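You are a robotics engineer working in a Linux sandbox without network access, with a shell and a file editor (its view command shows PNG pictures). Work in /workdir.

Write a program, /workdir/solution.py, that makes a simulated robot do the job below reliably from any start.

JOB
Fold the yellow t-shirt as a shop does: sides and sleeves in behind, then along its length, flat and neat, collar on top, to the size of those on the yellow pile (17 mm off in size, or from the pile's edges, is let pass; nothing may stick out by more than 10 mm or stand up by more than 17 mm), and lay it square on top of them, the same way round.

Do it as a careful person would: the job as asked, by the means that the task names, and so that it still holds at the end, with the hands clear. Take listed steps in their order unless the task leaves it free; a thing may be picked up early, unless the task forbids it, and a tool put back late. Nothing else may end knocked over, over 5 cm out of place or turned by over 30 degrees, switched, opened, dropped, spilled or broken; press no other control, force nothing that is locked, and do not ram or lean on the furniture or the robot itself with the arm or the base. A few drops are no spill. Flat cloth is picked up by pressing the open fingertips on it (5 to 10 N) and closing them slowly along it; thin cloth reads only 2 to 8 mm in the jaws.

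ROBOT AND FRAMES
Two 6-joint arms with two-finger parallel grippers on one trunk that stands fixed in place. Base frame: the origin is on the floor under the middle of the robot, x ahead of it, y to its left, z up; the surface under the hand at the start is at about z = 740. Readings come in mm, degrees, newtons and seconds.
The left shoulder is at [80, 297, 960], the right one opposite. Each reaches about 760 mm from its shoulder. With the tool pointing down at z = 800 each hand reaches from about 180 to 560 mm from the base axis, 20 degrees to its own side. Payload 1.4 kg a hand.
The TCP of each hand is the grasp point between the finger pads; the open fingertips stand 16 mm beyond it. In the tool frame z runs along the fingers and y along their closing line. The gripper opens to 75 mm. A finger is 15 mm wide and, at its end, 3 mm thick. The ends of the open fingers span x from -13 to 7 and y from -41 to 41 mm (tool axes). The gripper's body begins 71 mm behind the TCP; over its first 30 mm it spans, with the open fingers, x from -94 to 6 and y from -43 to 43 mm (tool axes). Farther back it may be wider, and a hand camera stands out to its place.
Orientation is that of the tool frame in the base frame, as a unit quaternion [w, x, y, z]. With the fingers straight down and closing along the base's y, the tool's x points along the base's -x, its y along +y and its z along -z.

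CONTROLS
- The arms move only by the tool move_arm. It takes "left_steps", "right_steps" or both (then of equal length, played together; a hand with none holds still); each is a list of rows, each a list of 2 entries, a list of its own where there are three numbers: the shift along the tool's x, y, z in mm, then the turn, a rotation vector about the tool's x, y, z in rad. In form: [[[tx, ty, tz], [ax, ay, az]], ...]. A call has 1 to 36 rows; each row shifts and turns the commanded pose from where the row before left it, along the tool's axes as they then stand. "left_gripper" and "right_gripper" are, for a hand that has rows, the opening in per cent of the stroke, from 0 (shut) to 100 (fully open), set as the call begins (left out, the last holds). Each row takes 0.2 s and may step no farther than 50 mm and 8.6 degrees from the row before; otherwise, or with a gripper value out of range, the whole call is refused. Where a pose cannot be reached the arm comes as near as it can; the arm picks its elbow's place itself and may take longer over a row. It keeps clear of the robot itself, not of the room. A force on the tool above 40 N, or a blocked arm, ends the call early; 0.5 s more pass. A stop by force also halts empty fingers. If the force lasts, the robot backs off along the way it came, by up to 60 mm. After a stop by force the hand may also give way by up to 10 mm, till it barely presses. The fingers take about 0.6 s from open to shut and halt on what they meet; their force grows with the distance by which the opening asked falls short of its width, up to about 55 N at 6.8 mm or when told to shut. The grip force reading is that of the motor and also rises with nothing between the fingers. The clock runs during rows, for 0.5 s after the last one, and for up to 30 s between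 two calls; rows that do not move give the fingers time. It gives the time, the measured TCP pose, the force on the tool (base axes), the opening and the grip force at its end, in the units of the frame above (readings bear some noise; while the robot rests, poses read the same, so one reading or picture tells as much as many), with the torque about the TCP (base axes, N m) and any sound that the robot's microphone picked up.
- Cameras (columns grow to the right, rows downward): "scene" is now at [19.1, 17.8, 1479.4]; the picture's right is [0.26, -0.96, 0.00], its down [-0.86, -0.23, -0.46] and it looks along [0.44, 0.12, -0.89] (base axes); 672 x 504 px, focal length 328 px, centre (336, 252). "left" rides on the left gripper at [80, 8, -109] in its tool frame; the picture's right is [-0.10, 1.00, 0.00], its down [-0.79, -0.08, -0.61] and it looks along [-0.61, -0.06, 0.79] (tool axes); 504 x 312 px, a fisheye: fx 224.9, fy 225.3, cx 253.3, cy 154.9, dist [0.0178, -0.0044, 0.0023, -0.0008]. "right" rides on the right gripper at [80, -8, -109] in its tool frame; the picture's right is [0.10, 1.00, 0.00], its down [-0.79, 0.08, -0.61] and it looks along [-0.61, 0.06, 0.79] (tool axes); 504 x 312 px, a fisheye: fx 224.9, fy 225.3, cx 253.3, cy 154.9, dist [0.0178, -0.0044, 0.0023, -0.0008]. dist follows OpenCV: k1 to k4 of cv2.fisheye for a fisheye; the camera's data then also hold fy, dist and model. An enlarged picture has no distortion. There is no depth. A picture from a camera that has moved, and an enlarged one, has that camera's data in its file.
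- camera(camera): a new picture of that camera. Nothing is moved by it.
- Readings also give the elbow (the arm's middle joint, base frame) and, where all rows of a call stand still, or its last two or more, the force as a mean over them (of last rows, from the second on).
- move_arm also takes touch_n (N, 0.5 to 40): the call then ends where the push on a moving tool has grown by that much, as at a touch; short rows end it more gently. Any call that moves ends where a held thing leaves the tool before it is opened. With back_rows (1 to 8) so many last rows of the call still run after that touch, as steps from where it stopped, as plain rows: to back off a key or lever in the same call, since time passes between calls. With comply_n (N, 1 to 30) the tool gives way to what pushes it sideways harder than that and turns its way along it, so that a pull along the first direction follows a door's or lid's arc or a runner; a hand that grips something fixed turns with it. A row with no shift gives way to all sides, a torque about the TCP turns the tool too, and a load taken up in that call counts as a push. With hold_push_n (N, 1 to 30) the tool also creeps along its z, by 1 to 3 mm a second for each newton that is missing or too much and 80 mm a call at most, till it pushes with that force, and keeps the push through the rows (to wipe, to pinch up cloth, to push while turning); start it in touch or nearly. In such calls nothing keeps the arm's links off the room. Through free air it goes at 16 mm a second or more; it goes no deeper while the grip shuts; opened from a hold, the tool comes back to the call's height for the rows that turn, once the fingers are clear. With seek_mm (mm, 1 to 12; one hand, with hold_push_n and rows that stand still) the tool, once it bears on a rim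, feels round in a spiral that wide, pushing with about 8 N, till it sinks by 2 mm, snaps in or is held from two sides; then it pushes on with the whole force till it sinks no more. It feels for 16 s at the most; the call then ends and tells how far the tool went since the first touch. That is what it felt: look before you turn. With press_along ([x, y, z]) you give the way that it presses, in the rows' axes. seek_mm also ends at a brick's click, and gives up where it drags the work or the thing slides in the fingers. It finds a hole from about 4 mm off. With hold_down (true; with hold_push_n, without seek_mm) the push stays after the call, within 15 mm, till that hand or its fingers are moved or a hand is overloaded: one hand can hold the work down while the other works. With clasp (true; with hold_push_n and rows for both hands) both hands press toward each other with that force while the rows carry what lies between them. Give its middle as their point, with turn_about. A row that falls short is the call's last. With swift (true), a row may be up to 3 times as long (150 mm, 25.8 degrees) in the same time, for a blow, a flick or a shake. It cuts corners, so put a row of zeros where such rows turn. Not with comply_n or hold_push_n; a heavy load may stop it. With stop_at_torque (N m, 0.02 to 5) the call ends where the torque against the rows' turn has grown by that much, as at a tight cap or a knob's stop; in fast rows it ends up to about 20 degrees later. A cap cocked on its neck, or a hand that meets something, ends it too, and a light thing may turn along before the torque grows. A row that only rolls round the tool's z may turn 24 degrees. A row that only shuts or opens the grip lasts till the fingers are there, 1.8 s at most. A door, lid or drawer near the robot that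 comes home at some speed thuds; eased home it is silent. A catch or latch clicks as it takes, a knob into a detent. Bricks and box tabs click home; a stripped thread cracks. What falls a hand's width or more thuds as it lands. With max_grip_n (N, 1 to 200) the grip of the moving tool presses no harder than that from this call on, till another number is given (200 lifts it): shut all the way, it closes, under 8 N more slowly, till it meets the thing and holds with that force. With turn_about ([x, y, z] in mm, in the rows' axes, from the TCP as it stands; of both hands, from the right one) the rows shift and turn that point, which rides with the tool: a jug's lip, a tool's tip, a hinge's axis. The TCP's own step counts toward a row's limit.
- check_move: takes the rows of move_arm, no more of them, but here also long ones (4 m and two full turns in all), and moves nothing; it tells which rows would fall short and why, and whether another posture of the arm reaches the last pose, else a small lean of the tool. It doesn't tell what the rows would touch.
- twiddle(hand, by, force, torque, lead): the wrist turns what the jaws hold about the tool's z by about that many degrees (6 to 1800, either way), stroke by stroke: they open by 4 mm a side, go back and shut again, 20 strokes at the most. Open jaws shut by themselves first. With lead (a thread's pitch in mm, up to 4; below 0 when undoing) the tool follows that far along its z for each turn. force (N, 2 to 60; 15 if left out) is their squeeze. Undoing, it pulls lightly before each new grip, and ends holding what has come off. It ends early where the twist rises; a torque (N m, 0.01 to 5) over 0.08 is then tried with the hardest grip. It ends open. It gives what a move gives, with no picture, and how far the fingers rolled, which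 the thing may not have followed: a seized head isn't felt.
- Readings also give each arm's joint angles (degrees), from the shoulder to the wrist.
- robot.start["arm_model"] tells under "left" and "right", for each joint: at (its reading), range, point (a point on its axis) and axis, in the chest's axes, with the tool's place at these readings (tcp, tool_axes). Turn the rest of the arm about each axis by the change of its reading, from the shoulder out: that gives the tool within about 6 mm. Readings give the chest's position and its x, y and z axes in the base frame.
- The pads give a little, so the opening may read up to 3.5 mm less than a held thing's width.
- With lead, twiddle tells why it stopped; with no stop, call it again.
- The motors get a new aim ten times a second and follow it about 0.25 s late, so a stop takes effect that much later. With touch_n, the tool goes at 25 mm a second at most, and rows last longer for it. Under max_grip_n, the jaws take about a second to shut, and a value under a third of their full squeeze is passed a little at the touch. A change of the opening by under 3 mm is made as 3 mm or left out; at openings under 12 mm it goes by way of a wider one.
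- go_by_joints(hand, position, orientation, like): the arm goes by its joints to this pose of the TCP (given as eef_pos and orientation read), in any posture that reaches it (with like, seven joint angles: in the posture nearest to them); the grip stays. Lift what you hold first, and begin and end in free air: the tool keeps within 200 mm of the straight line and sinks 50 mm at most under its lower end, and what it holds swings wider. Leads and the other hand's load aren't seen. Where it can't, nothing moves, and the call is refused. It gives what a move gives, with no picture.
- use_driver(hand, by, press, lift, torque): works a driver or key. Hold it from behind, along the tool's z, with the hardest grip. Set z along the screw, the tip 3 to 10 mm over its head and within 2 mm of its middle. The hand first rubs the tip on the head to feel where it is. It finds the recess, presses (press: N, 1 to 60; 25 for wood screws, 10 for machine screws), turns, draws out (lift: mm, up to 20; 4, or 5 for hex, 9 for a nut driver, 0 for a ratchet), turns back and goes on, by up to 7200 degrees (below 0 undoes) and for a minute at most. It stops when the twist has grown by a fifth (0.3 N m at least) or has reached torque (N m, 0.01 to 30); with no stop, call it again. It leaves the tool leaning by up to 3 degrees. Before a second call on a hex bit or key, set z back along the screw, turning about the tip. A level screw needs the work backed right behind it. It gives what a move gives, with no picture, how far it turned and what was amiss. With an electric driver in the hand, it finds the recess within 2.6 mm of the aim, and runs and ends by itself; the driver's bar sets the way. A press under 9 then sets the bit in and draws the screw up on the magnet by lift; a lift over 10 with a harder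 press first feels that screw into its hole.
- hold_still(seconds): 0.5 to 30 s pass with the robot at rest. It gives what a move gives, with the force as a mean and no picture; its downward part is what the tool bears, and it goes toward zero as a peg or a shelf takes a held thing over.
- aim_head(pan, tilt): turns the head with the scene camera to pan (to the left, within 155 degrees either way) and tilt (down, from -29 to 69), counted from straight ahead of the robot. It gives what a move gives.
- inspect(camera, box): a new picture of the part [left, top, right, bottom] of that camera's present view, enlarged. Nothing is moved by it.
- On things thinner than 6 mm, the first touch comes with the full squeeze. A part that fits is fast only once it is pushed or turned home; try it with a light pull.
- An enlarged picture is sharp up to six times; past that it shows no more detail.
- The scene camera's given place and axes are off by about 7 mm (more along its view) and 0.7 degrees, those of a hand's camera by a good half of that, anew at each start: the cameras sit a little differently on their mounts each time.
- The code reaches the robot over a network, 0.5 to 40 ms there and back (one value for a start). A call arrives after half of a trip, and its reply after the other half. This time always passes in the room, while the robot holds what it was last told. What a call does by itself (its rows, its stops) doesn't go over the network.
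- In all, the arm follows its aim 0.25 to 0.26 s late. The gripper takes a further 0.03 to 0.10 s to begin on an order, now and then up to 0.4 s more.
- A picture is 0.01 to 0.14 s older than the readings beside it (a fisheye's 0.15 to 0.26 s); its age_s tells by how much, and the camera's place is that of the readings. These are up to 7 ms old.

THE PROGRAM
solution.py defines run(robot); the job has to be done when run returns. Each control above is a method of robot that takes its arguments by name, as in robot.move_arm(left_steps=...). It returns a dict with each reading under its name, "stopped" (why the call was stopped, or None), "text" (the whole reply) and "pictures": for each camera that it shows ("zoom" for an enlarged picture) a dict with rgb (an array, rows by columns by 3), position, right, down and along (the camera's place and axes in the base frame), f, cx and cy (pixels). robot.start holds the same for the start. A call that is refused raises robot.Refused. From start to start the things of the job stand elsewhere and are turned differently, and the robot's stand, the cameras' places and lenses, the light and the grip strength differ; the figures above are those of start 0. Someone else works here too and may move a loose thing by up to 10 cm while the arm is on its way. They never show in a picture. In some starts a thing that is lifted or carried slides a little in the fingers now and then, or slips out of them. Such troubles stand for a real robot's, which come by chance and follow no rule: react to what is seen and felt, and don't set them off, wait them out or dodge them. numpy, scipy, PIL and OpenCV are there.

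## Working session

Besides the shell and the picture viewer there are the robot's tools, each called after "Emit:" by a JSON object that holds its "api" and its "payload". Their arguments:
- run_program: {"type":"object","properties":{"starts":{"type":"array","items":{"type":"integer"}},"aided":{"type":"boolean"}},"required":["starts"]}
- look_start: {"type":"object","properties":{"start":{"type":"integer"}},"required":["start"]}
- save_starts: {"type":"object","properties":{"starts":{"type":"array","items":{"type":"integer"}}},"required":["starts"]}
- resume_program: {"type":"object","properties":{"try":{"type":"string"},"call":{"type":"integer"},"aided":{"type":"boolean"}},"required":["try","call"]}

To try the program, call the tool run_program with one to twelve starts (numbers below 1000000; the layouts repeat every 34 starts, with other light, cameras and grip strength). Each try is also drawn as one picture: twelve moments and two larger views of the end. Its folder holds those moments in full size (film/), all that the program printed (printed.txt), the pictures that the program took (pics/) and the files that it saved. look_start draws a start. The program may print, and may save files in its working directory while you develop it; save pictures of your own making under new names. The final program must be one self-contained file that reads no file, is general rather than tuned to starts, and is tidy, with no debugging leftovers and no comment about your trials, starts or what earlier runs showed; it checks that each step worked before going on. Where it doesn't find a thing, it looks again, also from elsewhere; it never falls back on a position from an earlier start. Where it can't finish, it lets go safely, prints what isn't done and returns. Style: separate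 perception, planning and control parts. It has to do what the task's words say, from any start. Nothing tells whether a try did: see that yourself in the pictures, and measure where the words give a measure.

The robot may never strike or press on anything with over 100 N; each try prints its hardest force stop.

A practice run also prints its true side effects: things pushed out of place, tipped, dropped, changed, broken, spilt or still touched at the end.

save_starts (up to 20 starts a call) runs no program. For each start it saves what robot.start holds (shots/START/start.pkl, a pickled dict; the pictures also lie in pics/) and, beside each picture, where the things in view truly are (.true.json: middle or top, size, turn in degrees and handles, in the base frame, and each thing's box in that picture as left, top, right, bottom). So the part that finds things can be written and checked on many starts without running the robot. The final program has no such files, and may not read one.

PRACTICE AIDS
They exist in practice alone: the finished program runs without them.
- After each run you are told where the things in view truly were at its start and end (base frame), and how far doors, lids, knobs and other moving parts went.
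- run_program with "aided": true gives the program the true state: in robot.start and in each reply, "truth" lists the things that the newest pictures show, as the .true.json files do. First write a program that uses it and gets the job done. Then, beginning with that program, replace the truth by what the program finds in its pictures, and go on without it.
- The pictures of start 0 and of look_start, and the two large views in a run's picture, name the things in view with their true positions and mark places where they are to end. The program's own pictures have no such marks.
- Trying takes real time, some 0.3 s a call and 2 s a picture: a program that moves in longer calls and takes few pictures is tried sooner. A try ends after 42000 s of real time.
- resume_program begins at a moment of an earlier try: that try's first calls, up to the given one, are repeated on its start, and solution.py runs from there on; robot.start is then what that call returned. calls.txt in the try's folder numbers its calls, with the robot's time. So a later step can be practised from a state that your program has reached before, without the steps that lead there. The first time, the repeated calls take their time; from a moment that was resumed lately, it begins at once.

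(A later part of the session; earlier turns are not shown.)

```bash
cd /workdir/dev; cat per2.py per3.py kin.py; cat /tmp/fk.sh; cat fake.py; cat tops.py zs.py
```

```text
PILE_LENGTH, PILE_WIDTH, PILE_Z = 229.0, 189.0, 773.0
# Half the outline of a folded shirt, (u, v) in mm from the middle of its fold.
HALF_FOLDED = np.array([(0, 0), (1, 50), (9, 85), (25, 91), (200, 91), (204, 88), (213, 62), (221, 50), (214, 38), (210, 0)])
FOLDED = np.vstack([HALF_FOLDED, HALF_FOLDED[-2:0:-1] * (1, -1)])


def centred(middle, angle, length):
    return Frame(np.asarray(middle, float) - length / 2 * direction(angle), angle)


def match_outline(grid, evidence, outline, angles):
    """The frame in which the outline holds most of the evidence and has least of it around."""
    step, size, middle = 4, 60, outline[:, 0].max() / 2
    coarse = cv2.resize(evidence.astype(np.float32), None, fx=1 / step, fy=1 / step, interpolation=cv2.INTER_AREA)
    coarse = cv2.copyMakeBorder(coarse, size, size, size, size, cv2.BORDER_CONSTANT, value=-0.5)
    best = (-np.inf,)
    for angle in angles:
        shape = Frame((0, 0), angle).at(outline[:, 0] - middle, outline[:, 1])
        body = np.zeros((2 * size + 1, 2 * size + 1), np.uint8)
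        cv2.fillPoly(body, [np.round(size - shape[:, ::-1] / (grid.cell * step)).astype(np.int32)], 1)
        rim = cv2.dilate(body, np.ones((7, 7), np.uint8)) - body
        _, score, _, place = cv2.minMaxLoc(cv2.matchTemplate(coarse, body - rim.astype(np.float32), cv2.TM_CCORR))
        best = max(best, (score, angle, place))
    _, angle, place = best
    return centred(grid.point((np.array(place) + 0.5) * step), angle, 2 * middle)


def seen_at(camera, xy, z, plane):
    """Where points at height z appear in a top view that is drawn for the height of the plane."""
    foot, height = camera.position[:2], camera.position[2]
    return foot + (xy - foot) * (height - plane) / (height - z)


def find_pile(view, shirt):
    """The frame of the pile's top shirt and the share of its outline that is seen; the shirt's polygon is left out."""
    grid, camera, top = view.grid, view.cameras[-1], PILE_Z - 5
    mask = view.mask(top)
    unknown = cv2.dilate(grid.fill(seen_at(camera, shirt, CLOTH_Z, top)), np.ones((9, 9), np.uint8)) > 0
    unknown |= grid.fill(seen_at(camera, PLATE_TOP, PLATE[1, 2], top)) > 0
    frame = match_outline(grid, np.where(unknown, -0.1, mask - 0.5), FOLDED, range(-90, 90, 4))
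    field, points = grid.distance(mask & ~unknown), along_outline(FOLDED, 4)
    facing = ((camera.position[:2] - frame.at(*points.T)) * (outward_normals(points, 3) @ [frame.u, frame.v])).sum(1) > 0
    clear = grid.sample(grid.distance(unknown), frame.at(*points.T)) > 20

    def gaps(x):
        edge = Frame(x[:2], x[2]).at(*points.T)
        edge[facing] = seen_at(camera, edge[facing], TABLE_Z + 4, top)
        return (grid.sample(field, edge) * np.where(facing, 0.3, 1.0))[clear]

    x = np.r_[frame.origin, frame.angle]
    for width in (12, 3):
        x = least_squares(gaps, x, loss="cauchy", f_scale=width, x_scale=[1, 1, 0.4]).x
    return Frame(x[:2], x[2]), float((np.abs(gaps(x)) < 6).mean())


PLATE_TOP = np.array([(-120, -415), (163, -415), (163, 415), (-120, 415)], float)


def sample_picture(camera, image, frame, u, v, z):
    """The image as seen from above on the level plane at z: rows along u, columns along v."""
    xy = frame.at(*np.meshgrid(u, v, indexing="ij"))
    pixels = camera.project(np.dstack([xy, np.broadcast_to(z, xy.shape[:2])])).astype(np.float32)
    return cv2.remap(image, pixels[..., 0], pixels[..., 1], cv2.INTER_LINEAR)


def ink(rgb):
    """1 on the print, which is darker and less red than the cloth round it; 0 on cloth, table and robot."""
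    level = cv2.GaussianBlur(rgb.astype(np.float32), (0, 0), 1.0)
    light = np.log((level + 6) / (268 - level))
    red, yellow = light[..., 0] - light[..., 1], light[..., 1] - light[..., 2]
    cloth = (yellow > 0.8) & (level[..., 0] > 60)
    if not cloth.any():
        return np.zeros_like(red)
    pale = np.clip((np.median(red[cloth]) - red - 0.15) / 0.3, 0, 1)
    coloured = np.clip((yellow - 0.2 * np.median(yellow[cloth])) / 0.1, 0, 1)
    return pale * coloured * (light[..., 1] < np.percentile(light[..., 1][cloth], 80))


class Print:
    """The print on the folded shirt, by which the shirt is followed where its edges don't stand out."""

    U, V, CELL = (6, 170), (-57, 58), 1.5

    def __init__(self, camera, frame, z):
        self.template = self._patch(camera, ink(camera.rgb), frame, z, 0)

    def _patch(self, camera, image, frame, z, margin):
        u, v = (np.arange(a - margin, b + margin, self.CELL) for a, b in (self.U, self.V))
        return cv2.GaussianBlur(sample_picture(camera, image, frame, u, v, z), (0, 0), 1.2)

    def find(self, camera, guess, z, reach=45, turn=24):
        """The shirt's frame and how well the print matches there (1 at best)."""
        image, found = ink(camera.rgb), []
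        for angle in guess.angle + np.arange(-turn, turn + 1, 1.5):
            frame = centred(guess.at(100, 0), angle, 200)
            scores = cv2.matchTemplate(self._patch(camera, image, frame, z, reach), self.template, cv2.TM_CCOEFF_NORMED)
            _, score, _, (column, row) = cv2.minMaxLoc(np.nan_to_num(scores))
            found.append((score, angle, *frame.at(100 + row * self.CELL - reach, column * self.CELL - reach)))
        found = np.array(found)
        _, angle, x, y = np.average(found, 0, np.exp((found[:, 0] - found[:, 0].max()) / 0.015))
        return centred((x, y), angle, 200), float(found[:, 0].max())


def follow_edges(view, mask, model, guess, reach=45, turn=21):
    """The frame in which most of the model's outline (u, v and outward normal) lies on edges between cloth and table."""
    grid = view.grid
    bright = cv2.GaussianBlur(view.image(lambda rgb: rgb.max(2).astype(np.float32), CLOTH_Z), (0, 0), 1.0)
    dark = ndimage.binary_dilation(bright < 0.5 * np.percentile(bright[mask], 25), iterations=3) & ~mask
    field = grid.distance(mask)
    points, normals = model[:, :2], model[:, 2:]
    pivot = points.mean(0)

    def place(x):
        frame = Frame((0, 0), guess.angle + x[2])
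        return Frame(guess.at(*(pivot + x[:2])) - frame.at(*pivot), frame.angle)

    def gaps(x):
        frame = place(x)
        hidden = grid.sample(dark.astype(np.float32), frame.at(*(points + 5 * normals).T)) > 0.5
        return np.where(hidden, 4.0, grid.sample(field, frame.at(*points.T)))

    starts = [(du, dv, da) for du in (-0.6 * reach, 0, 0.6 * reach) for dv in (-0.6 * reach, 0, 0.6 * reach)
              for da in (-0.5 * turn, 0.5 * turn)]
    fits = [least_squares(gaps, x, loss="cauchy", f_scale=6, x_scale=[1, 1, 0.6], max_nfev=15) for x in
            sorted(starts, key=lambda x: np.minimum(np.abs(gaps(np.array(x))), 25).sum())[:3]]
    x = least_squares(gaps, min(fits, key=lambda fit: fit.cost).x, loss="cauchy", f_scale=2.5, x_scale=[1, 1, 0.6], max_nfev=15).x
    return place(x), float((np.abs(gaps(x)) < 3.5).mean())

# ---------------------------------------------------------------- kinematics

HANDS = ("left", "right")
OTHER = {"left": "right", "right": "left"}
UP = np.array([0.0, 0.0, 1.0])
TIP = np.array([-2.0, 0.0, 16.0])          # middle of the fingers' ends, tool axes
TIP_HALF_WIDTH = 8.0
PLATE = np.array([[-120.0, -415.0, 820.0], [163.0, 415.0, 882.0]])      # the slab that carries the arms
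JOINT_LIMITS = np.radians([[-130, 130], [-60, 105], [34, 152], [-81, 81], [12, 168], [-112, 112]])
# Balls (link, x, y, z, radius) that hold an arm: upper arm, forearm, wrist and hand, each in its own axes.
ARM_BALLS = np.array([[0, 0, 0, 0, 50], [0, 65, 0, 2, 44], [0, 132, 0, 0, 50], [0, 201, 0, 0, 48], [0, 280, 0, 2, 60],
                      [1, 61, 0, 26, 46], [1, 31, 0, 58, 85], [1, 115, 0, 10, 40], [1, 162, 0, 0, 30],
                      [1, 211, 0, 18, 42], [1, 250, 0, -22, 39], [2, 14, 0, -2, 49], [2, 96, 0, 24, 35],
                      [3, 85, 0, -118, 18], [3, 40, 0, -115, 10], [3, -85, 53, -64, 15], [3, -85, -53, -64, 15],
                      [3, -46, 0, -159, 32], [3, -44, 0, -100, 35], [3, -15, 45, -48, 15], [3, -15, -45, -48, 15],
                      [3, -3, 30, 0, 10], [3, -3, -30, 0, 10]])
ARM_GAP = 38.0
PLATE_GAP = 18.0
JOINT_STEP = 0.25
# Balls (x, y, z, radius; tool axes) round the camera, the gripper's body and the wrist.
HAND_BALLS = np.array([[80, 0, -109, 27], [40, 0, -115, 12], [-88, 37, -80, 10], [-88, -37, -80, 10],
                       [0, 37, -80, 10], [0, -37, -80, 10], [-44, 0, -140, 45], [-44, 0, -205, 52]], float)


def turn_matrix(axis, angle):
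    return cv2.Rodrigues(np.asarray(axis, float) * angle)[0]


def quaternion_matrix(q):
    return Rot.from_quat([q[1], q[2], q[3], q[0]]).as_matrix()


def cross(a, b):
    return a[..., [1, 2, 0]] * b[..., [2, 0, 1]] - a[..., [2, 0, 1]] * b[..., [1, 2, 0]]


def ball_gaps(a, b):
    return np.linalg.norm(a[:, None] - b[None], axis=2) - ARM_BALLS[:, 4, None] - ARM_BALLS[:, 4]


@dataclass
class Goal:
    """Where the fingertips are to be, and how the hand should stand (degrees).

    The jaws close across the heading. Lean points the fingers along the heading, tilt points them to its left.
    Slack 0 holds tilt and heading fast, slack 1 lets them yield to the reach; the lean always yields.
    """
    tip: np.ndarray
    heading: float
    lean: float = 0.0
    tilt: float = 0.0
    slack: float = 0.0
    floor: float = TABLE_Z

    def toward(self, other, share):
        return Goal(*(a + (b - a) * share for a, b in zip(astuple(self), astuple(other))))

    def but(self, shift=(0, 0, 0), **changes):
        return replace(self, tip=self.tip + np.asarray(shift, float), **changes)


class Chain:
    """One arm's joints and links."""

    JOINTS = [0, 1, 3, 4, 5, 6]

    def __init__(self, start, hand):
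        model = start["arm_model"][hand]
        chest_axes, chest = np.array(start["chest axes"]), np.array(start["chest position"])
        self.zero = np.radians(np.array(model["at"])[self.JOINTS])
        self.points = np.array(model["point"])[self.JOINTS] @ chest_axes + chest
        axes = np.array(model["axis"])[self.JOINTS] @ chest_axes
        self.axes = axes / np.linalg.norm(axes, axis=1, keepdims=True)
        self.tcp = np.array(start[hand + "_eef_pos"], float)
        self.tool = quaternion_matrix(start[hand + "_orientation"])
        self.shift, self.offsets = np.zeros(3), np.zeros(6)
        self.side = 1 if hand == "left" else -1
        self.caution = 0            # raised to keep farther from the joints' ends and from the other arm

    def forward(self, q, shift=0.0):
        """TCP, tool axes, and a point on and the axis of each joint."""
        turn, place, points, axes = np.eye(3), np.zeros(3) + shift, [], []
        for axis, point, angle in zip(self.axes, self.points, q - self.zero):
            points.append(turn @ point + place)
            axes.append(turn @ axis)
            turn = turn @ turn_matrix(axis, angle)
            place = points[-1] - turn @ point
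        return turn @ self.tcp + place, turn @ self.tool, np.array(points), np.array(axes)

    def tip(self, q):
        tcp, tool, _, _ = self.forward(q, self.shift)
        return tcp + tool @ TIP - UP * TIP_HALF_WIDTH * abs(tool[2, 0])

    def goal(self, q, near_heading):
        """The goal that this posture fulfils."""
        tool = self.forward(q)[1]
        heading = np.degrees(np.arctan2(-tool[0, 1], tool[1, 1]))
        heading = near_heading + (heading - near_heading + 180) % 360 - 180
        return Goal(self.tip(q), heading, np.degrees(np.arctan2(-tool[2, 0], -tool[2, 2])),
                    np.degrees(np.arcsin(tool[2, 1])))

    def balls(self, q):
        """Centres of the ARM_BALLS, as the robot itself reckons them."""
        tcp, tool, points, axes = self.forward(q - self.offsets)
        along = np.diff(points[1:5], axis=0)
        along /= np.linalg.norm(along, axis=1, keepdims=True)
        frames = np.r_[np.stack([along, np.tile(axes[1], (3, 1)), cross(along, axes[1])], -1), [tool]]
        link = ARM_BALLS[:, 0]
        return np.r_[points[1:4], [tcp]][link] + np.einsum("kij,kj->ki", frames[link], ARM_BALLS[:, 1:4])

    def _errors(self, q, goal, other, before):
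        """Weighted misses of the goal, of the joint limits and of the clearances, and their slopes."""
        tcp, tool, points, axes = self.forward(q, self.shift)
        ahead, left = np.r_[direction(goal.heading), 0], np.r_[direction(goal.heading + 90), 0]
        end = tcp + tool @ TIP
        misses = [(end - UP * TIP_HALF_WIDTH * abs(tool[2, 0]) - goal.tip) / 0.3]
        slopes = [cross(axes, end - points).T / 0.3]
        tilt, lean = np.radians(goal.tilt), np.radians(goal.lean)
        upright = UP * np.cos(tilt) - left * np.sin(tilt)
        beside = ahead * np.cos(lean) + upright * np.sin(lean)
        for axis, normal, give in ((tool[:, 1], upright, 0.7 + 14 * goal.slack), (tool[:, 1], ahead, 3 + 12 * goal.slack),
                                   (tool[:, 2], beside, 15)):
            misses.append([axis @ normal / np.radians(give)])
            slopes.append([cross(axes, axis) @ normal / np.radians(give)])
        beyond = q - self.offsets - np.clip(q - self.offsets, *(JOINT_LIMITS + self.caution * np.radians([3, -3])).T)
        if before is not None:
            beyond += q - np.clip(q, before - JOINT_STEP, before + JOINT_STEP)
        misses.append(beyond / 0.005)
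        slopes.append(np.diag(beyond != 0) / 0.005)
        centres = tcp + HAND_BALLS[:, :3] @ tool.T
        for centre, room in zip(centres, centres[:, 2] - goal.floor - HAND_BALLS[:, 3] - 10):
            if room < 0:
                misses.append([room])
                slopes.append([cross(axes, centre - points) @ UP])
        own = self.balls(q) if other is not None or end[0] < 360 else None
        if own is not None:
            off_plate = own - np.clip(own, *PLATE)
            off_plate[~off_plate.any(1)] = (1e-3, 0, 0)
            rooms = np.linalg.norm(off_plate, axis=1) - ARM_BALLS[:, 4] - PLATE_GAP - 8 * self.caution
            for i in np.nonzero((rooms < 0) & (ARM_BALLS[:, 0] == 3))[0]:
                misses.append([rooms[i]])
                slopes.append([cross(axes, own[i] - points) @ off_plate[i] / np.linalg.norm(off_plate[i])])
        if other is not None:
            gaps = ball_gaps(own, other) - 12 * self.caution
            for i in np.nonzero(gaps.min(1) < ARM_GAP)[0]:
                way = own[i] - other[gaps[i].argmin()]
                moving = np.arange(6) < (2, 3, 4, 6)[ARM_BALLS[i, 0]]
                misses.append([(gaps[i].min() - ARM_GAP) / 2])
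                slopes.append([cross(axes, own[i] - points) @ way / np.linalg.norm(way) * moving / 2])
        return np.concatenate(misses), np.vstack(slopes)

    def guess(self, goal):
        """A rough posture for the goal."""
        base = self.points[0]
        toward = bearing(goal.tip - base)
        roll = (goal.heading - toward + 180) % 360 - 180
        return np.radians([toward * np.sign(self.axes[0, 2]), 35, 95, 40, 90, np.clip(roll, -105, 105) * self.side])

    def solve(self, goal, q=None, other=None, before=None):
        """The posture that best meets the goal, and its miss (under 10 is good).

        It keeps clear of the other arm's balls, and within one row's step of the posture before.
        """
        q = self.guess(goal) if q is None else q
        misses, slopes = self._errors(q, goal, other, before)
        damping = 2.0
        for _ in range(60):
            step = -np.linalg.solve(slopes.T @ slopes + damping * np.eye(6), slopes.T @ misses)
            step *= min(1.0, 0.15 / (np.abs(step).max() + 1e-12))
            q = q + step
            misses, slopes = self._errors(q, goal, other, before)
            if np.abs(step).max() < 3e-4:
                break
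            damping *= 1.18
        return q, float(misses @ misses)


def solve_both(chains, goals, postures, steady=False):
    """Postures for the hands that have goals, clear of each other; the worst miss; and the gap between the arms."""
    before, postures, misses = postures if steady else {}, dict(postures), {}
    for hand, goal in goals.items():
        postures[hand], misses[hand] = chains[hand].solve(goal, postures.get(hand), None, before.get(hand))
    for _ in range(4):
        balls = {hand: chains[hand].balls(postures[hand]) for hand in HANDS}
        gap = ball_gaps(*balls.values()).min()
        if gap - 12 * chains["left"].caution > ARM_GAP - 4:
            break
        for hand, goal in goals.items():
            free = postures[hand]
            best, misses[hand] = chains[hand].solve(goal, free, balls[OTHER[hand]], before.get(hand))
            postures[hand] = best if len(goals) == 1 or _ > 0 or hand != next(iter(goals)) else (best + free) / 2
            balls[hand] = chains[hand].balls(postures[hand])
    return postures, max(misses.values()), float(ball_gaps(*balls.values()).min())
#!/bin/sh
cd /workdir/dev
for s in "$@"; do echo "== $s"; python3 fake.py $s 2>&1 | tail -3; grep -E "hard|heading |travel|SHORT| push |^[0-9]:|roll|pair|path|hold" /tmp/fake_start$s/log.txt | sed -E 's/^([0-9]:).*/\1/' | cut -c1-200; done
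"""dry run: perfect arms, still pictures"""
import sys,os,pickle,json,numpy as np
os.makedirs('/tmp/fake_start'+sys.argv[1],exist_ok=True); os.chdir('/tmp/fake_start'+sys.argv[1]); open('log.txt','w')
exec(open('/workdir/solution.py').read())
s=int(sys.argv[1])%34
class R:
    class Refused(Exception): pass
    def __init__(self):
        self.start=pickle.load(open(f'/workdir/shots/{s}/start.pkl','rb')); self.r=dict(self.start); self.r['stopped']=None
        self.r['truth']=json.load(open(f'/workdir/shots/{s}/pics/000_scene.true.json'))['things']
        self.C={h:Chain(self.start,h) for h in HANDS}; self.q={h:self.C[h].zero.copy() for h in HANDS}; self.cmd={h:(self.C[h].tcp,self.C[h].tool) for h in HANDS}
    def aim_head(self,**k): return self.r
    def hold_still(self,**k): return self.r
    def camera(self,camera): return self.r
    def inspect(self,camera,box): return dict(self.r,pictures={'zoom':self.r['pictures']['scene']})
    def move_arm(self,**k):
        self.n=getattr(self,"n",0)+1
        for h in HANDS:
            if h+'_steps' not in k: continue
            assert len(k[h+'_steps'])<=36
            for sh,tu in k[h+'_steps']:
                assert np.linalg.norm(sh)<=50 and np.linalg.norm(tu)<=.15
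                p,T=self.cmd[h]; self.cmd[h]=p,T=p+T@sh,T@Rot.from_rotvec(tu).as_matrix()
                for _ in range(4):
                    a,A,pts,ax=self.C[h].forward(self.q[h]); Jm=np.vstack([cross(ax,a-pts).T,ax.T*100])
                    self.q[h]=self.q[h]+np.linalg.solve(Jm.T@Jm+np.eye(6),Jm.T@np.r_[p-a,100*Rot.from_matrix(T@A.T).as_rotvec()])
            a,A,_,_=self.C[h].forward(self.q[h]); d=np.degrees(self.q[h])
            self.r[h+'_joint angles']=[d[0],d[1],0,*d[2:]]; self.r[h+'_eef_pos']=a; x=Rot.from_matrix(A).as_quat(); self.r[h+'_orientation']=[x[3],*x[:3]]
            if h+'_gripper' in k: self.r[h+'_opening']=max(k[h+'_gripper']*.75,2.5)
            n=len(k[h+'_steps'])
        self.r['t']+=n*.2+.5
        return dict(self.r)
FRICTION=FRICTION*0
Arm.learn_place=lambda *a,**k:True; Arm.learn_fingers=lambda *a,**k:None

_n=[0]; _S=Shape
class Shape:
    share=1.;strain=0.
    def __init__(self,edge,frame,outline): self.frame=frame
    def at(self,u,v): return self.frame.at(u,v)
def side_edge(view,mask,frame,side,r): u=np.arange(*r,dtype=float); return u,np.full(len(u),90.*side)
def square_up(view,mask,frame,length): _n[0]=length; return frame
def end_edge(view,mask,frame,end,r): v=np.arange(*r,dtype=float); return v,np.full(len(v),float(_n[0]) if end>0 else 0.)
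def fit_box(view,mask,frame): return frame,229,189
View.blob=lambda self,near,z=None: self.grid.fill(near)>0
_r=R(); _t=_r.r['truth']; _Q=[centred(_t[1]['centre'][:2],_t[1]['yaw']+90,229) if len(_t)>1 else centred((409,-442),-17,229)]
find_pile=lambda view,other:(_Q[0],1.0)
Job.press=lambda self,goals,*a,**k: self.m.glide([goals])
follow_edges=lambda view,mask,model,guess:(guess,1.0)
class Print:
    def __init__(self,*a): pass
    def find(self,camera,guess,z): return guess,1.0
os.environ["FAKE"]="1"
run(_r); print('t',_r.r['t'])
import sys,glob,os,numpy as np,cv2
from viz import sheet
from PIL import Image
# tops.py RUN names(comma) width [starts]
runs=sorted(glob.glob(f'/workdir/runs/{sys.argv[1]}_start*'),key=lambda p:int(p.split('start')[-1].split('_')[0]))
if len(sys.argv)>4: runs=[r for r in runs if r.split('start')[-1] in sys.argv[4].split(',')]
names=sys.argv[2].split(','); w=int(sys.argv[3]); ims=[]
runs=[r for r in runs if any(os.path.exists(f'{r}/top_{n}.png') for n in names)]
for r in runs:
    for n in names:
        f=f'{r}/top_{n}.png'
        i=np.array(Image.open(f).convert('RGB')) if os.path.exists(f) else np.zeros((560,560,3),np.uint8)
        i=cv2.resize(i,(w,int(w*i.shape[0]/i.shape[1])),interpolation=cv2.INTER_AREA); cv2.putText(i,r.split('start')[-1]+':'+n,(3,14),0,.5,(255,255,255),2); cv2.putText(i,r.split('start')[-1]+':'+n,(3,14),0,.5,(0,0,0),1); ims.append(i)
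cols=max(1,1700//w//len(names))*len(names)
sheet(ims,'/tmp/a.png',cols)
import sys,glob,numpy as np,cv2
from viz import sheet
from PIL import Image
# zs.py RUN starts indices width cols [pattern]
ims=[];w=int(sys.argv[4]);pat=sys.argv[6] if len(sys.argv)>6 else 'pics/*zoom.png'
for s in sys.argv[2].split(','):
    fs=sorted(glob.glob(f'/workdir/runs/{sys.argv[1]}_start{s}*/{pat}'))
    for k in sys.argv[3].split(','):
        i=np.array(Image.open(fs[int(k)]).convert('RGB')); i=cv2.resize(i,(w,w*i.shape[0]//i.shape[1]),interpolation=cv2.INTER_AREA)
        cv2.putText(i,f'{s}:{k}',(3,14),0,.5,(255,255,255),2); cv2.putText(i,f'{s}:{k}',(3,14),0,.5,(0,0,0),1); ims.append(i)
sheet(ims,'/tmp/a.png',int(sys.argv[5]))
```

```bash
cd /workdir; ls runs | tail -30
```

```text
021_start299
021_start336
021_start372
021_start376
021_start39
021_start76
022_start0
022_start113
022_start150
022_start187
022_start225
022_start261
022_start299
022_start336
022_start372
022_start376
022_start39
022_start76
023_start122
023_start14
023_start146
023_start189
023_start227
023_start256
023_start288
023_start313
023_start357
023_start374
023_start40
023_start73
```

```bash
cd /workdir/dev; python tops.py 023 5,a,b,c,d,6 280 14,227,288,357; cat ../runs/023_start14/log.txt | tail -60
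```

```text
[press 2] t=118.2 real=3757 gap=56
    l tip=[343.5  30.7 744.6] e=[-2.6  0.6  3.6] h/l/t=-48/35/3 F=[ 0.3  2.7 16.8] o=67.5
  left touch: off 0.6 sd 2.7
  landed {'left': (array([13.6,  6. ,  0.4]), 3.8, np.float64(14.6))}
  corners {'left': (407.0, -86.0), 'right': (418.0, 85.0)} got {'left': array([378.8, -81.3]), 'right': array([393.2,  86.1])}
[towed] t=125.9 real=4307 gap=74
    l tip=[190.5  35.4 924.3] e=[ 1.   0.6 -0.7] h/l/t=-66/35/3 F=[ 1.2 -1.8  0.1] o=3.8
    r tip=[ 249.5 -131.4  922.8] e=[-0.7  2.5 -2.2] h/l/t=114/23/-3 F=[2.2 0.8 1. ] o=4.1
  TRUTH top 954 own [[454, 74, 758], [475, 37, 758], [207, -21, 901], [253, -17, 878]] neck [202, -75, 933] corners [[167, 21, 930], [257, -154, 953], [508, -25, 753], [441, 132, 746]]
  SLAB [275, -351, 771] 3 tilt 0
  SLAB [286, -346, 750] 0 tilt 0
  hem guess [474.8  59.8] -156.7 found [6.4 7.3] -0.8 share 0.77 hands [271.2  -3.4]
[laid] t=129.8 real=4546 gap=59
    l tip=[412.8 125.7 783.9] e=[-1.   1.7 -4.1] h/l/t=-67/34/0 F=[-2.6  0.5  0.3] o=3.5
    r tip=[472.  -42.4 784.3] e=[-0.1  3.2 -3.7] h/l/t=113/23/-0 F=[-3.8 -1.5 -0.2] o=4.1
  TRUTH top 785 own [[455, 70, 749], [471, 43, 749], [461, 29, 748], [409, 63, 758]] neck [504, 55, 742] corners [[271, 79, 753], [341, -107, 751], [536, -37, 751], [439, 138, 765]]
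  SLAB [275, -351, 771] 3 tilt 0
  SLAB [286, -346, 750] 0 tilt 0
5: at [294.3 -14.6] 20.3 shift [12.   7.7] -2.2 left [ 98. 100. 101. 100.  99.  99.  97.  99. 101.] right [ -99. -100. -100.  -99. -100.  -99.  -98. -100. -100.] end 223 [213. 215. 224. 216. 209. 207. 207. 211. 213. 209.]
  TRUTH top 785 own [[455, 70, 749], [471, 43, 749], [461, 29, 748], [409, 63, 758]] neck [504, 55, 742] corners [[271, 79, 753], [341, -107, 751], [536, -37, 751], [439, 138, 765]]
  SLAB [275, -351, 771] 3 tilt 0
  SLAB [286, -346, 750] 0 tilt 0
PILE [ 264.4 -348.2] 2.8 share 1.00
  right sees: change [ 2.3 -0.4 -0.3] [-0.4 -0.7  0.6] share 0.67 n 313 surprise 4
[press 12] t=149.5 real=4879 gap=387
    r tip=[426.9 -54.6 743.4] e=[-1.5 -0.2  8.1] h/l/t=20/7/14 F=[ 0.6  0.3 10.5] o=54.0
[shut] t=151.7 real=5027 gap=382
    r tip=[426.6 -45.2 741. ] e=[ 4.6 -3.7  1.3] h/l/t=19/8/13 F=[-2.9 -3.8 10.3] o=7.3
  got [113.5 -74.5] edge -99.0 at 112
[over] t=156.7 real=5279 gap=504
    r tip=[ 270.4 -331.8  822.8] e=[ 1.7  1.1 -2.2] h/l/t=3/14/25 F=[-1.   3.1 -0.3] o=7.0
  TRUTH top 858 own [[357, -249, 785], [361, -279, 795], [345, -285, 802], [312, -240, 779]] neck [387, -293, 782] corners [[191, -191, 753], [212, -370, 801], [362, -375, 808], [368, -191, 764]]
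  SLAB [275, -351, 771] 3 tilt 0
  SLAB [286, -346, 750] 0 tilt 0
  PRINT a [25.6 75.7] 8.6 score 0.77 grip in it [ 81.  -56.2]
[near] t=158.7 real=5369 gap=533
    r tip=[ 273.7 -409.4  804.5] e=[ 1.5 -3.5 -3.5] h/l/t=3/14/39 F=[-1.6  2.7  0.3] o=7.0
  TRUTH top 835 own [[364, -320, 790], [367, -348, 791], [351, -358, 792], [319, -308, 799]] neck [394, -360, 773] corners [[209, -435, 791], [364, -449, 786], [377, -253, 796], [200, -245, 800]]
  SLAB [275, -367, 771] 0 tilt 0
  SLAB [286, -346, 750] 0 tilt 0
  PRINT b [30.9 -8. ] -6.6 score 0.80 grip in it [ 90.2 -56.1]
[laid] t=160.2 real=5426 gap=533
    r tip=[ 248.7 -402.3  799.1] e=[-0.1  2.8 -0.9] h/l/t=10/15/40 F=[2.3 0.5 1.1] o=7.0
  TRUTH top 829 own [[356, -326, 790], [351, -352, 791], [334, -360, 789], [313, -310, 798]] neck [386, -368, 783] corners [[198, -436, 794], [350, -453, 791], [377, -264, 779], [197, -240, 780]]
  SLAB [275, -367, 771] 0 tilt 0
  SLAB [286, -346, 750] 0 tilt 0
  PRINT c [11.6 -5.6] -11.4 score 0.83 grip in it [ 88.6 -52.6]
[laid] t=161.5 real=5500 gap=532
    r tip=[ 247.5 -400.9  800.1] e=[0.5 0.8 0.1] h/l/t=20/14/40 F=[-1.9  1.7  0.5] o=7.0
  TRUTH top 832 own [[353, -328, 790], [346, -352, 791], [329, -359, 790], [311, -311, 799]] neck [381, -369, 783] corners [[197, -437, 793], [344, -450, 794], [376, -265, 781], [195, -242, 784]]
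  SLAB [275, -367, 771] 0 tilt 0
  SLAB [286, -346, 750] 0 tilt 0
  PRINT d [ 7.7 -7.5] -10.8 score 0.75 grip in it [ 90.2 -48.7]
  TRUTH top 827 own [[354, -327, 790], [347, -352, 791], [330, -359, 790], [311, -311, 798]] neck [381, -369, 783] corners [[194, -436, 792], [347, -457, 788], [375, -263, 781], [195, -241, 775]]
  SLAB [275, -367, 771] 0 tilt 0
  SLAB [286, -346, 750] 0 tilt 0
  PRINT end [ 9.9 -5.3] -11.8 score 0.89
[end] t=168.5 real=5640 gap=472
    l tip=[149.8 542.1 999.7] e=[-0.2  2.1 -0.3] h/l/t=70/11/0 F=[1.1 2.  0.1] o=67.8
    r tip=[  91.7 -541.1 1001. ] e=[ 1.7 -1.1  1. ] h/l/t=-81/11/0 F=[ 0.2  0.4 -2.2] o=30.0
```

View /tmp/a.png

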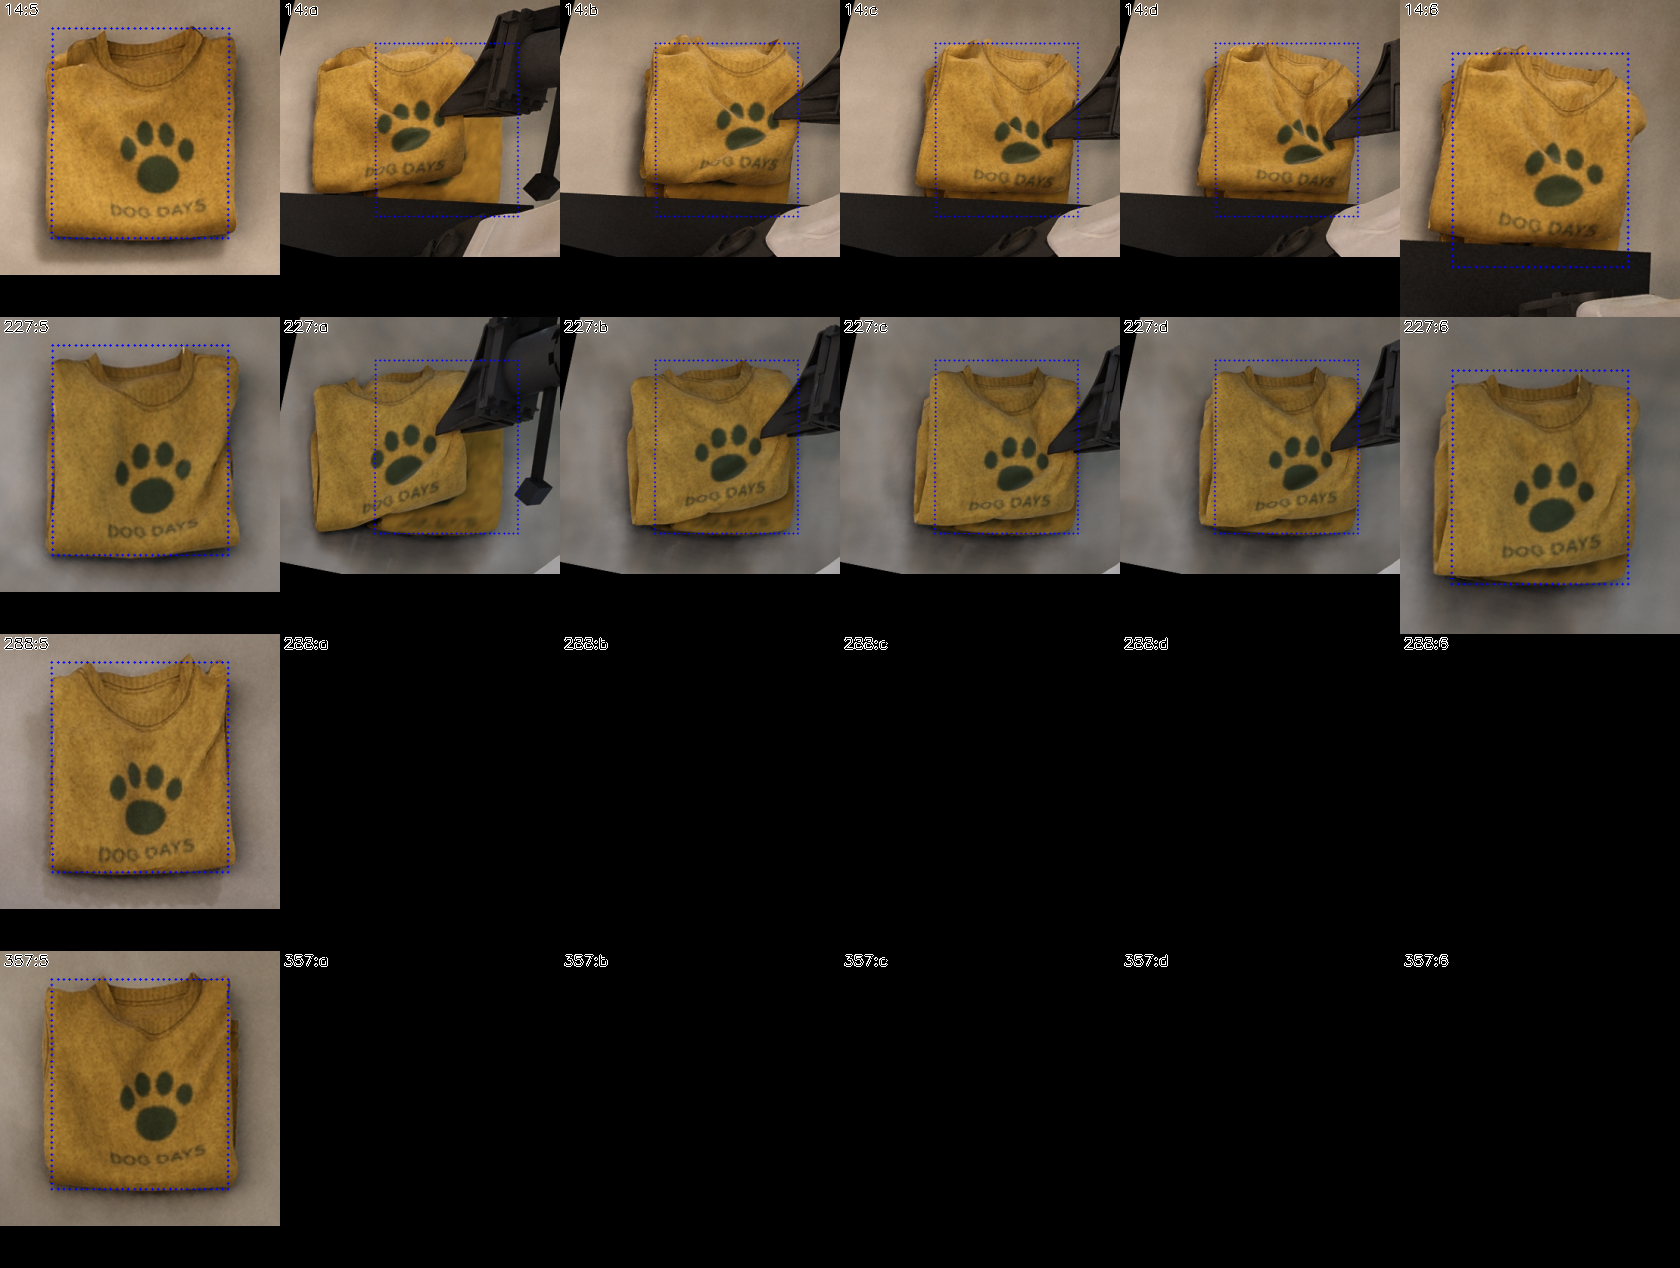

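```bash
cd /workdir/dev; ls ../runs | grep 011; ls ../runs/011_start0*; grep -n "def drag" -A28 job1.py; tail -12 p8.py
```

```text
011_start0
011_start113
011_start150
011_start187
011_start224
011_start261
011_start298
011_start335
011_start371
011_start376
011_start39
011_start76
calls.txt
film
film.png
log.txt
pics
printed.txt
solution.py
top_0.png
top_1.png
top_2.png
top_3.png
top_4.png
top_5.png
147:    def drag(self, K, Q, field, lift=16, lead=360, bend=0.0):
148-        m = self.m
149-        spot = np.array([13.0, -80]); start, end = K.at(*spot), Q.at(*spot)
150-        pull = bearing(spot - (112, 0))
151-        a0, a1 = K.angle + pull, Q.angle + pull + bend
152-        entry = end - lead * direction(a1); d = np.linalg.norm(entry - start)
153-        ctrl = [start, start + 0.25 * d * direction(a0 - 25), entry - 0.2 * d * direction(a1 + 25), entry]
154-        t = np.linspace(0, 1, 12)[:, None]
155-        path = np.vstack([(1 - t) ** 3 * ctrl[0] + 3 * (1 - t) ** 2 * t * ctrl[1] + 3 * (1 - t) * t ** 2 * ctrl[2] + t ** 3 * ctrl[3], np.linspace(entry, end, 10)[1:]])
156-        angle, angles = K.angle, [K.angle]
157-        for a, b in zip(path, path[1:]):
158-            angle += np.degrees(np.linalg.norm(b - a) / 178 * np.sin(np.radians(bearing(b - a) - angle - pull))); angles.append(angle)
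159-        note(f"  drag path {path[::4].round().tolist()} predicted angle error {angle - Q.angle:.1f}")
160-        def height(p):
161-            out = np.linalg.norm(np.maximum(np.abs(Q.local(p) - (114.5, 0)) - (114.5, 94.5), 0))
162-            return 22 + (42 + lift - 22 + 10) * np.clip((170 - out) / 120, 0, 1)
163-        def way(heading):
164-            return [Goal(above(p, height(p) if i else 2), heading + (a - K.angle) * (0.8 if i else 0), 25, slack=0.7 if i else 0.02) for i, (p, a) in enumerate(zip(path, angles))]
165-        heading = self.best("right", [way(x)[::5] for x in range(20, 101, 20)])[0].heading
166-        goals = way(heading); note(f"  heading {heading} pull {a0:.0f}")
167-        self.pinch({"right": goals[0]}, field, z=755, opening=60)
168-        m.glide([{"right": goals[0].but(UP * 20)}] + [{"right": g} for g in goals[1:12]], step=25); self.zoom(rect(Q, -100, 500, 350))
169-        m.glide([{"right": g} for g in goals[12:17]], step=20); self.zoom(rect(Q, -100, 400, 250))
170-        m.glide([{"right": g} for g in goals[17:]] + [{"right": replace(goals[-1], tip=above(end, 50))}], step=15); self.zoom(rect(Q, -100, 330, 200))
171-        self.release({"right": np.r_[direction(a1) * 25, 50]}, 55)
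172-
173-def fit_box(view, mask, frame):
174-    """frame (origin in the middle of its near end), length and width of the rectangle that the cloth's edge follows"""
175-    edge = view.contour(mask)
    collar = np.percentile(end_edge(view, mask, F3, 1, (-70, 70))[1], 95)
    note(f"3: shift {F.local(F3.origin)} {F3.angle - F.angle:.1f} left {vl[::43]} right {vr[::43]} collar {collar}")
    keep("3", view, F3, [rect(F3, 0, 418)])
    K = J.fold_length(F3, collar, np.median((vl - vr)[-40:]), [(30, 90), (30, 180), "one"][VAR % 3], view.grid.distance(mask))
    view = J.look(rect(K, -100, 350, 220), 754); mask = view.blob(rect(K, 0, 200))
    K2, length, width = fit_box(view, mask, K)
    note(f"4: shift {K.local(K2.origin)} {K2.angle - K.angle:.1f} size {length:.0f} {width:.0f}")
    keep("4", view, K2, [rect(K2, 0, 229)], z=760, u=(-60, 300), v=(-180, 180))
    J.drag(K2, Q, view.grid.distance(mask), lift=[16, 35][VAR // 6 % 2])
    view = J.look(rect(Q, -100, 330, 200), 790)
    keep("5", view, Q, [rect(Q, 0, 229)], z=795, u=(-60, 300), v=(-180, 180))
    state(m, "end")
```

```bash
cd /workdir/dev; python tops.py 011 4,5 280; for s in 0 39 76 113 150 187 224 261 298 335 371 376; do echo $s; grep -E "SLAB" ../runs/011_start$s/log.txt | tail -2; done
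```

```text
0
39
76
113
150
187
224
261
298
335
371
376grep: ../runs/011_start224/log.txt: No such file or directory
grep: ../runs/011_start376/log.txt: No such file or directory
```

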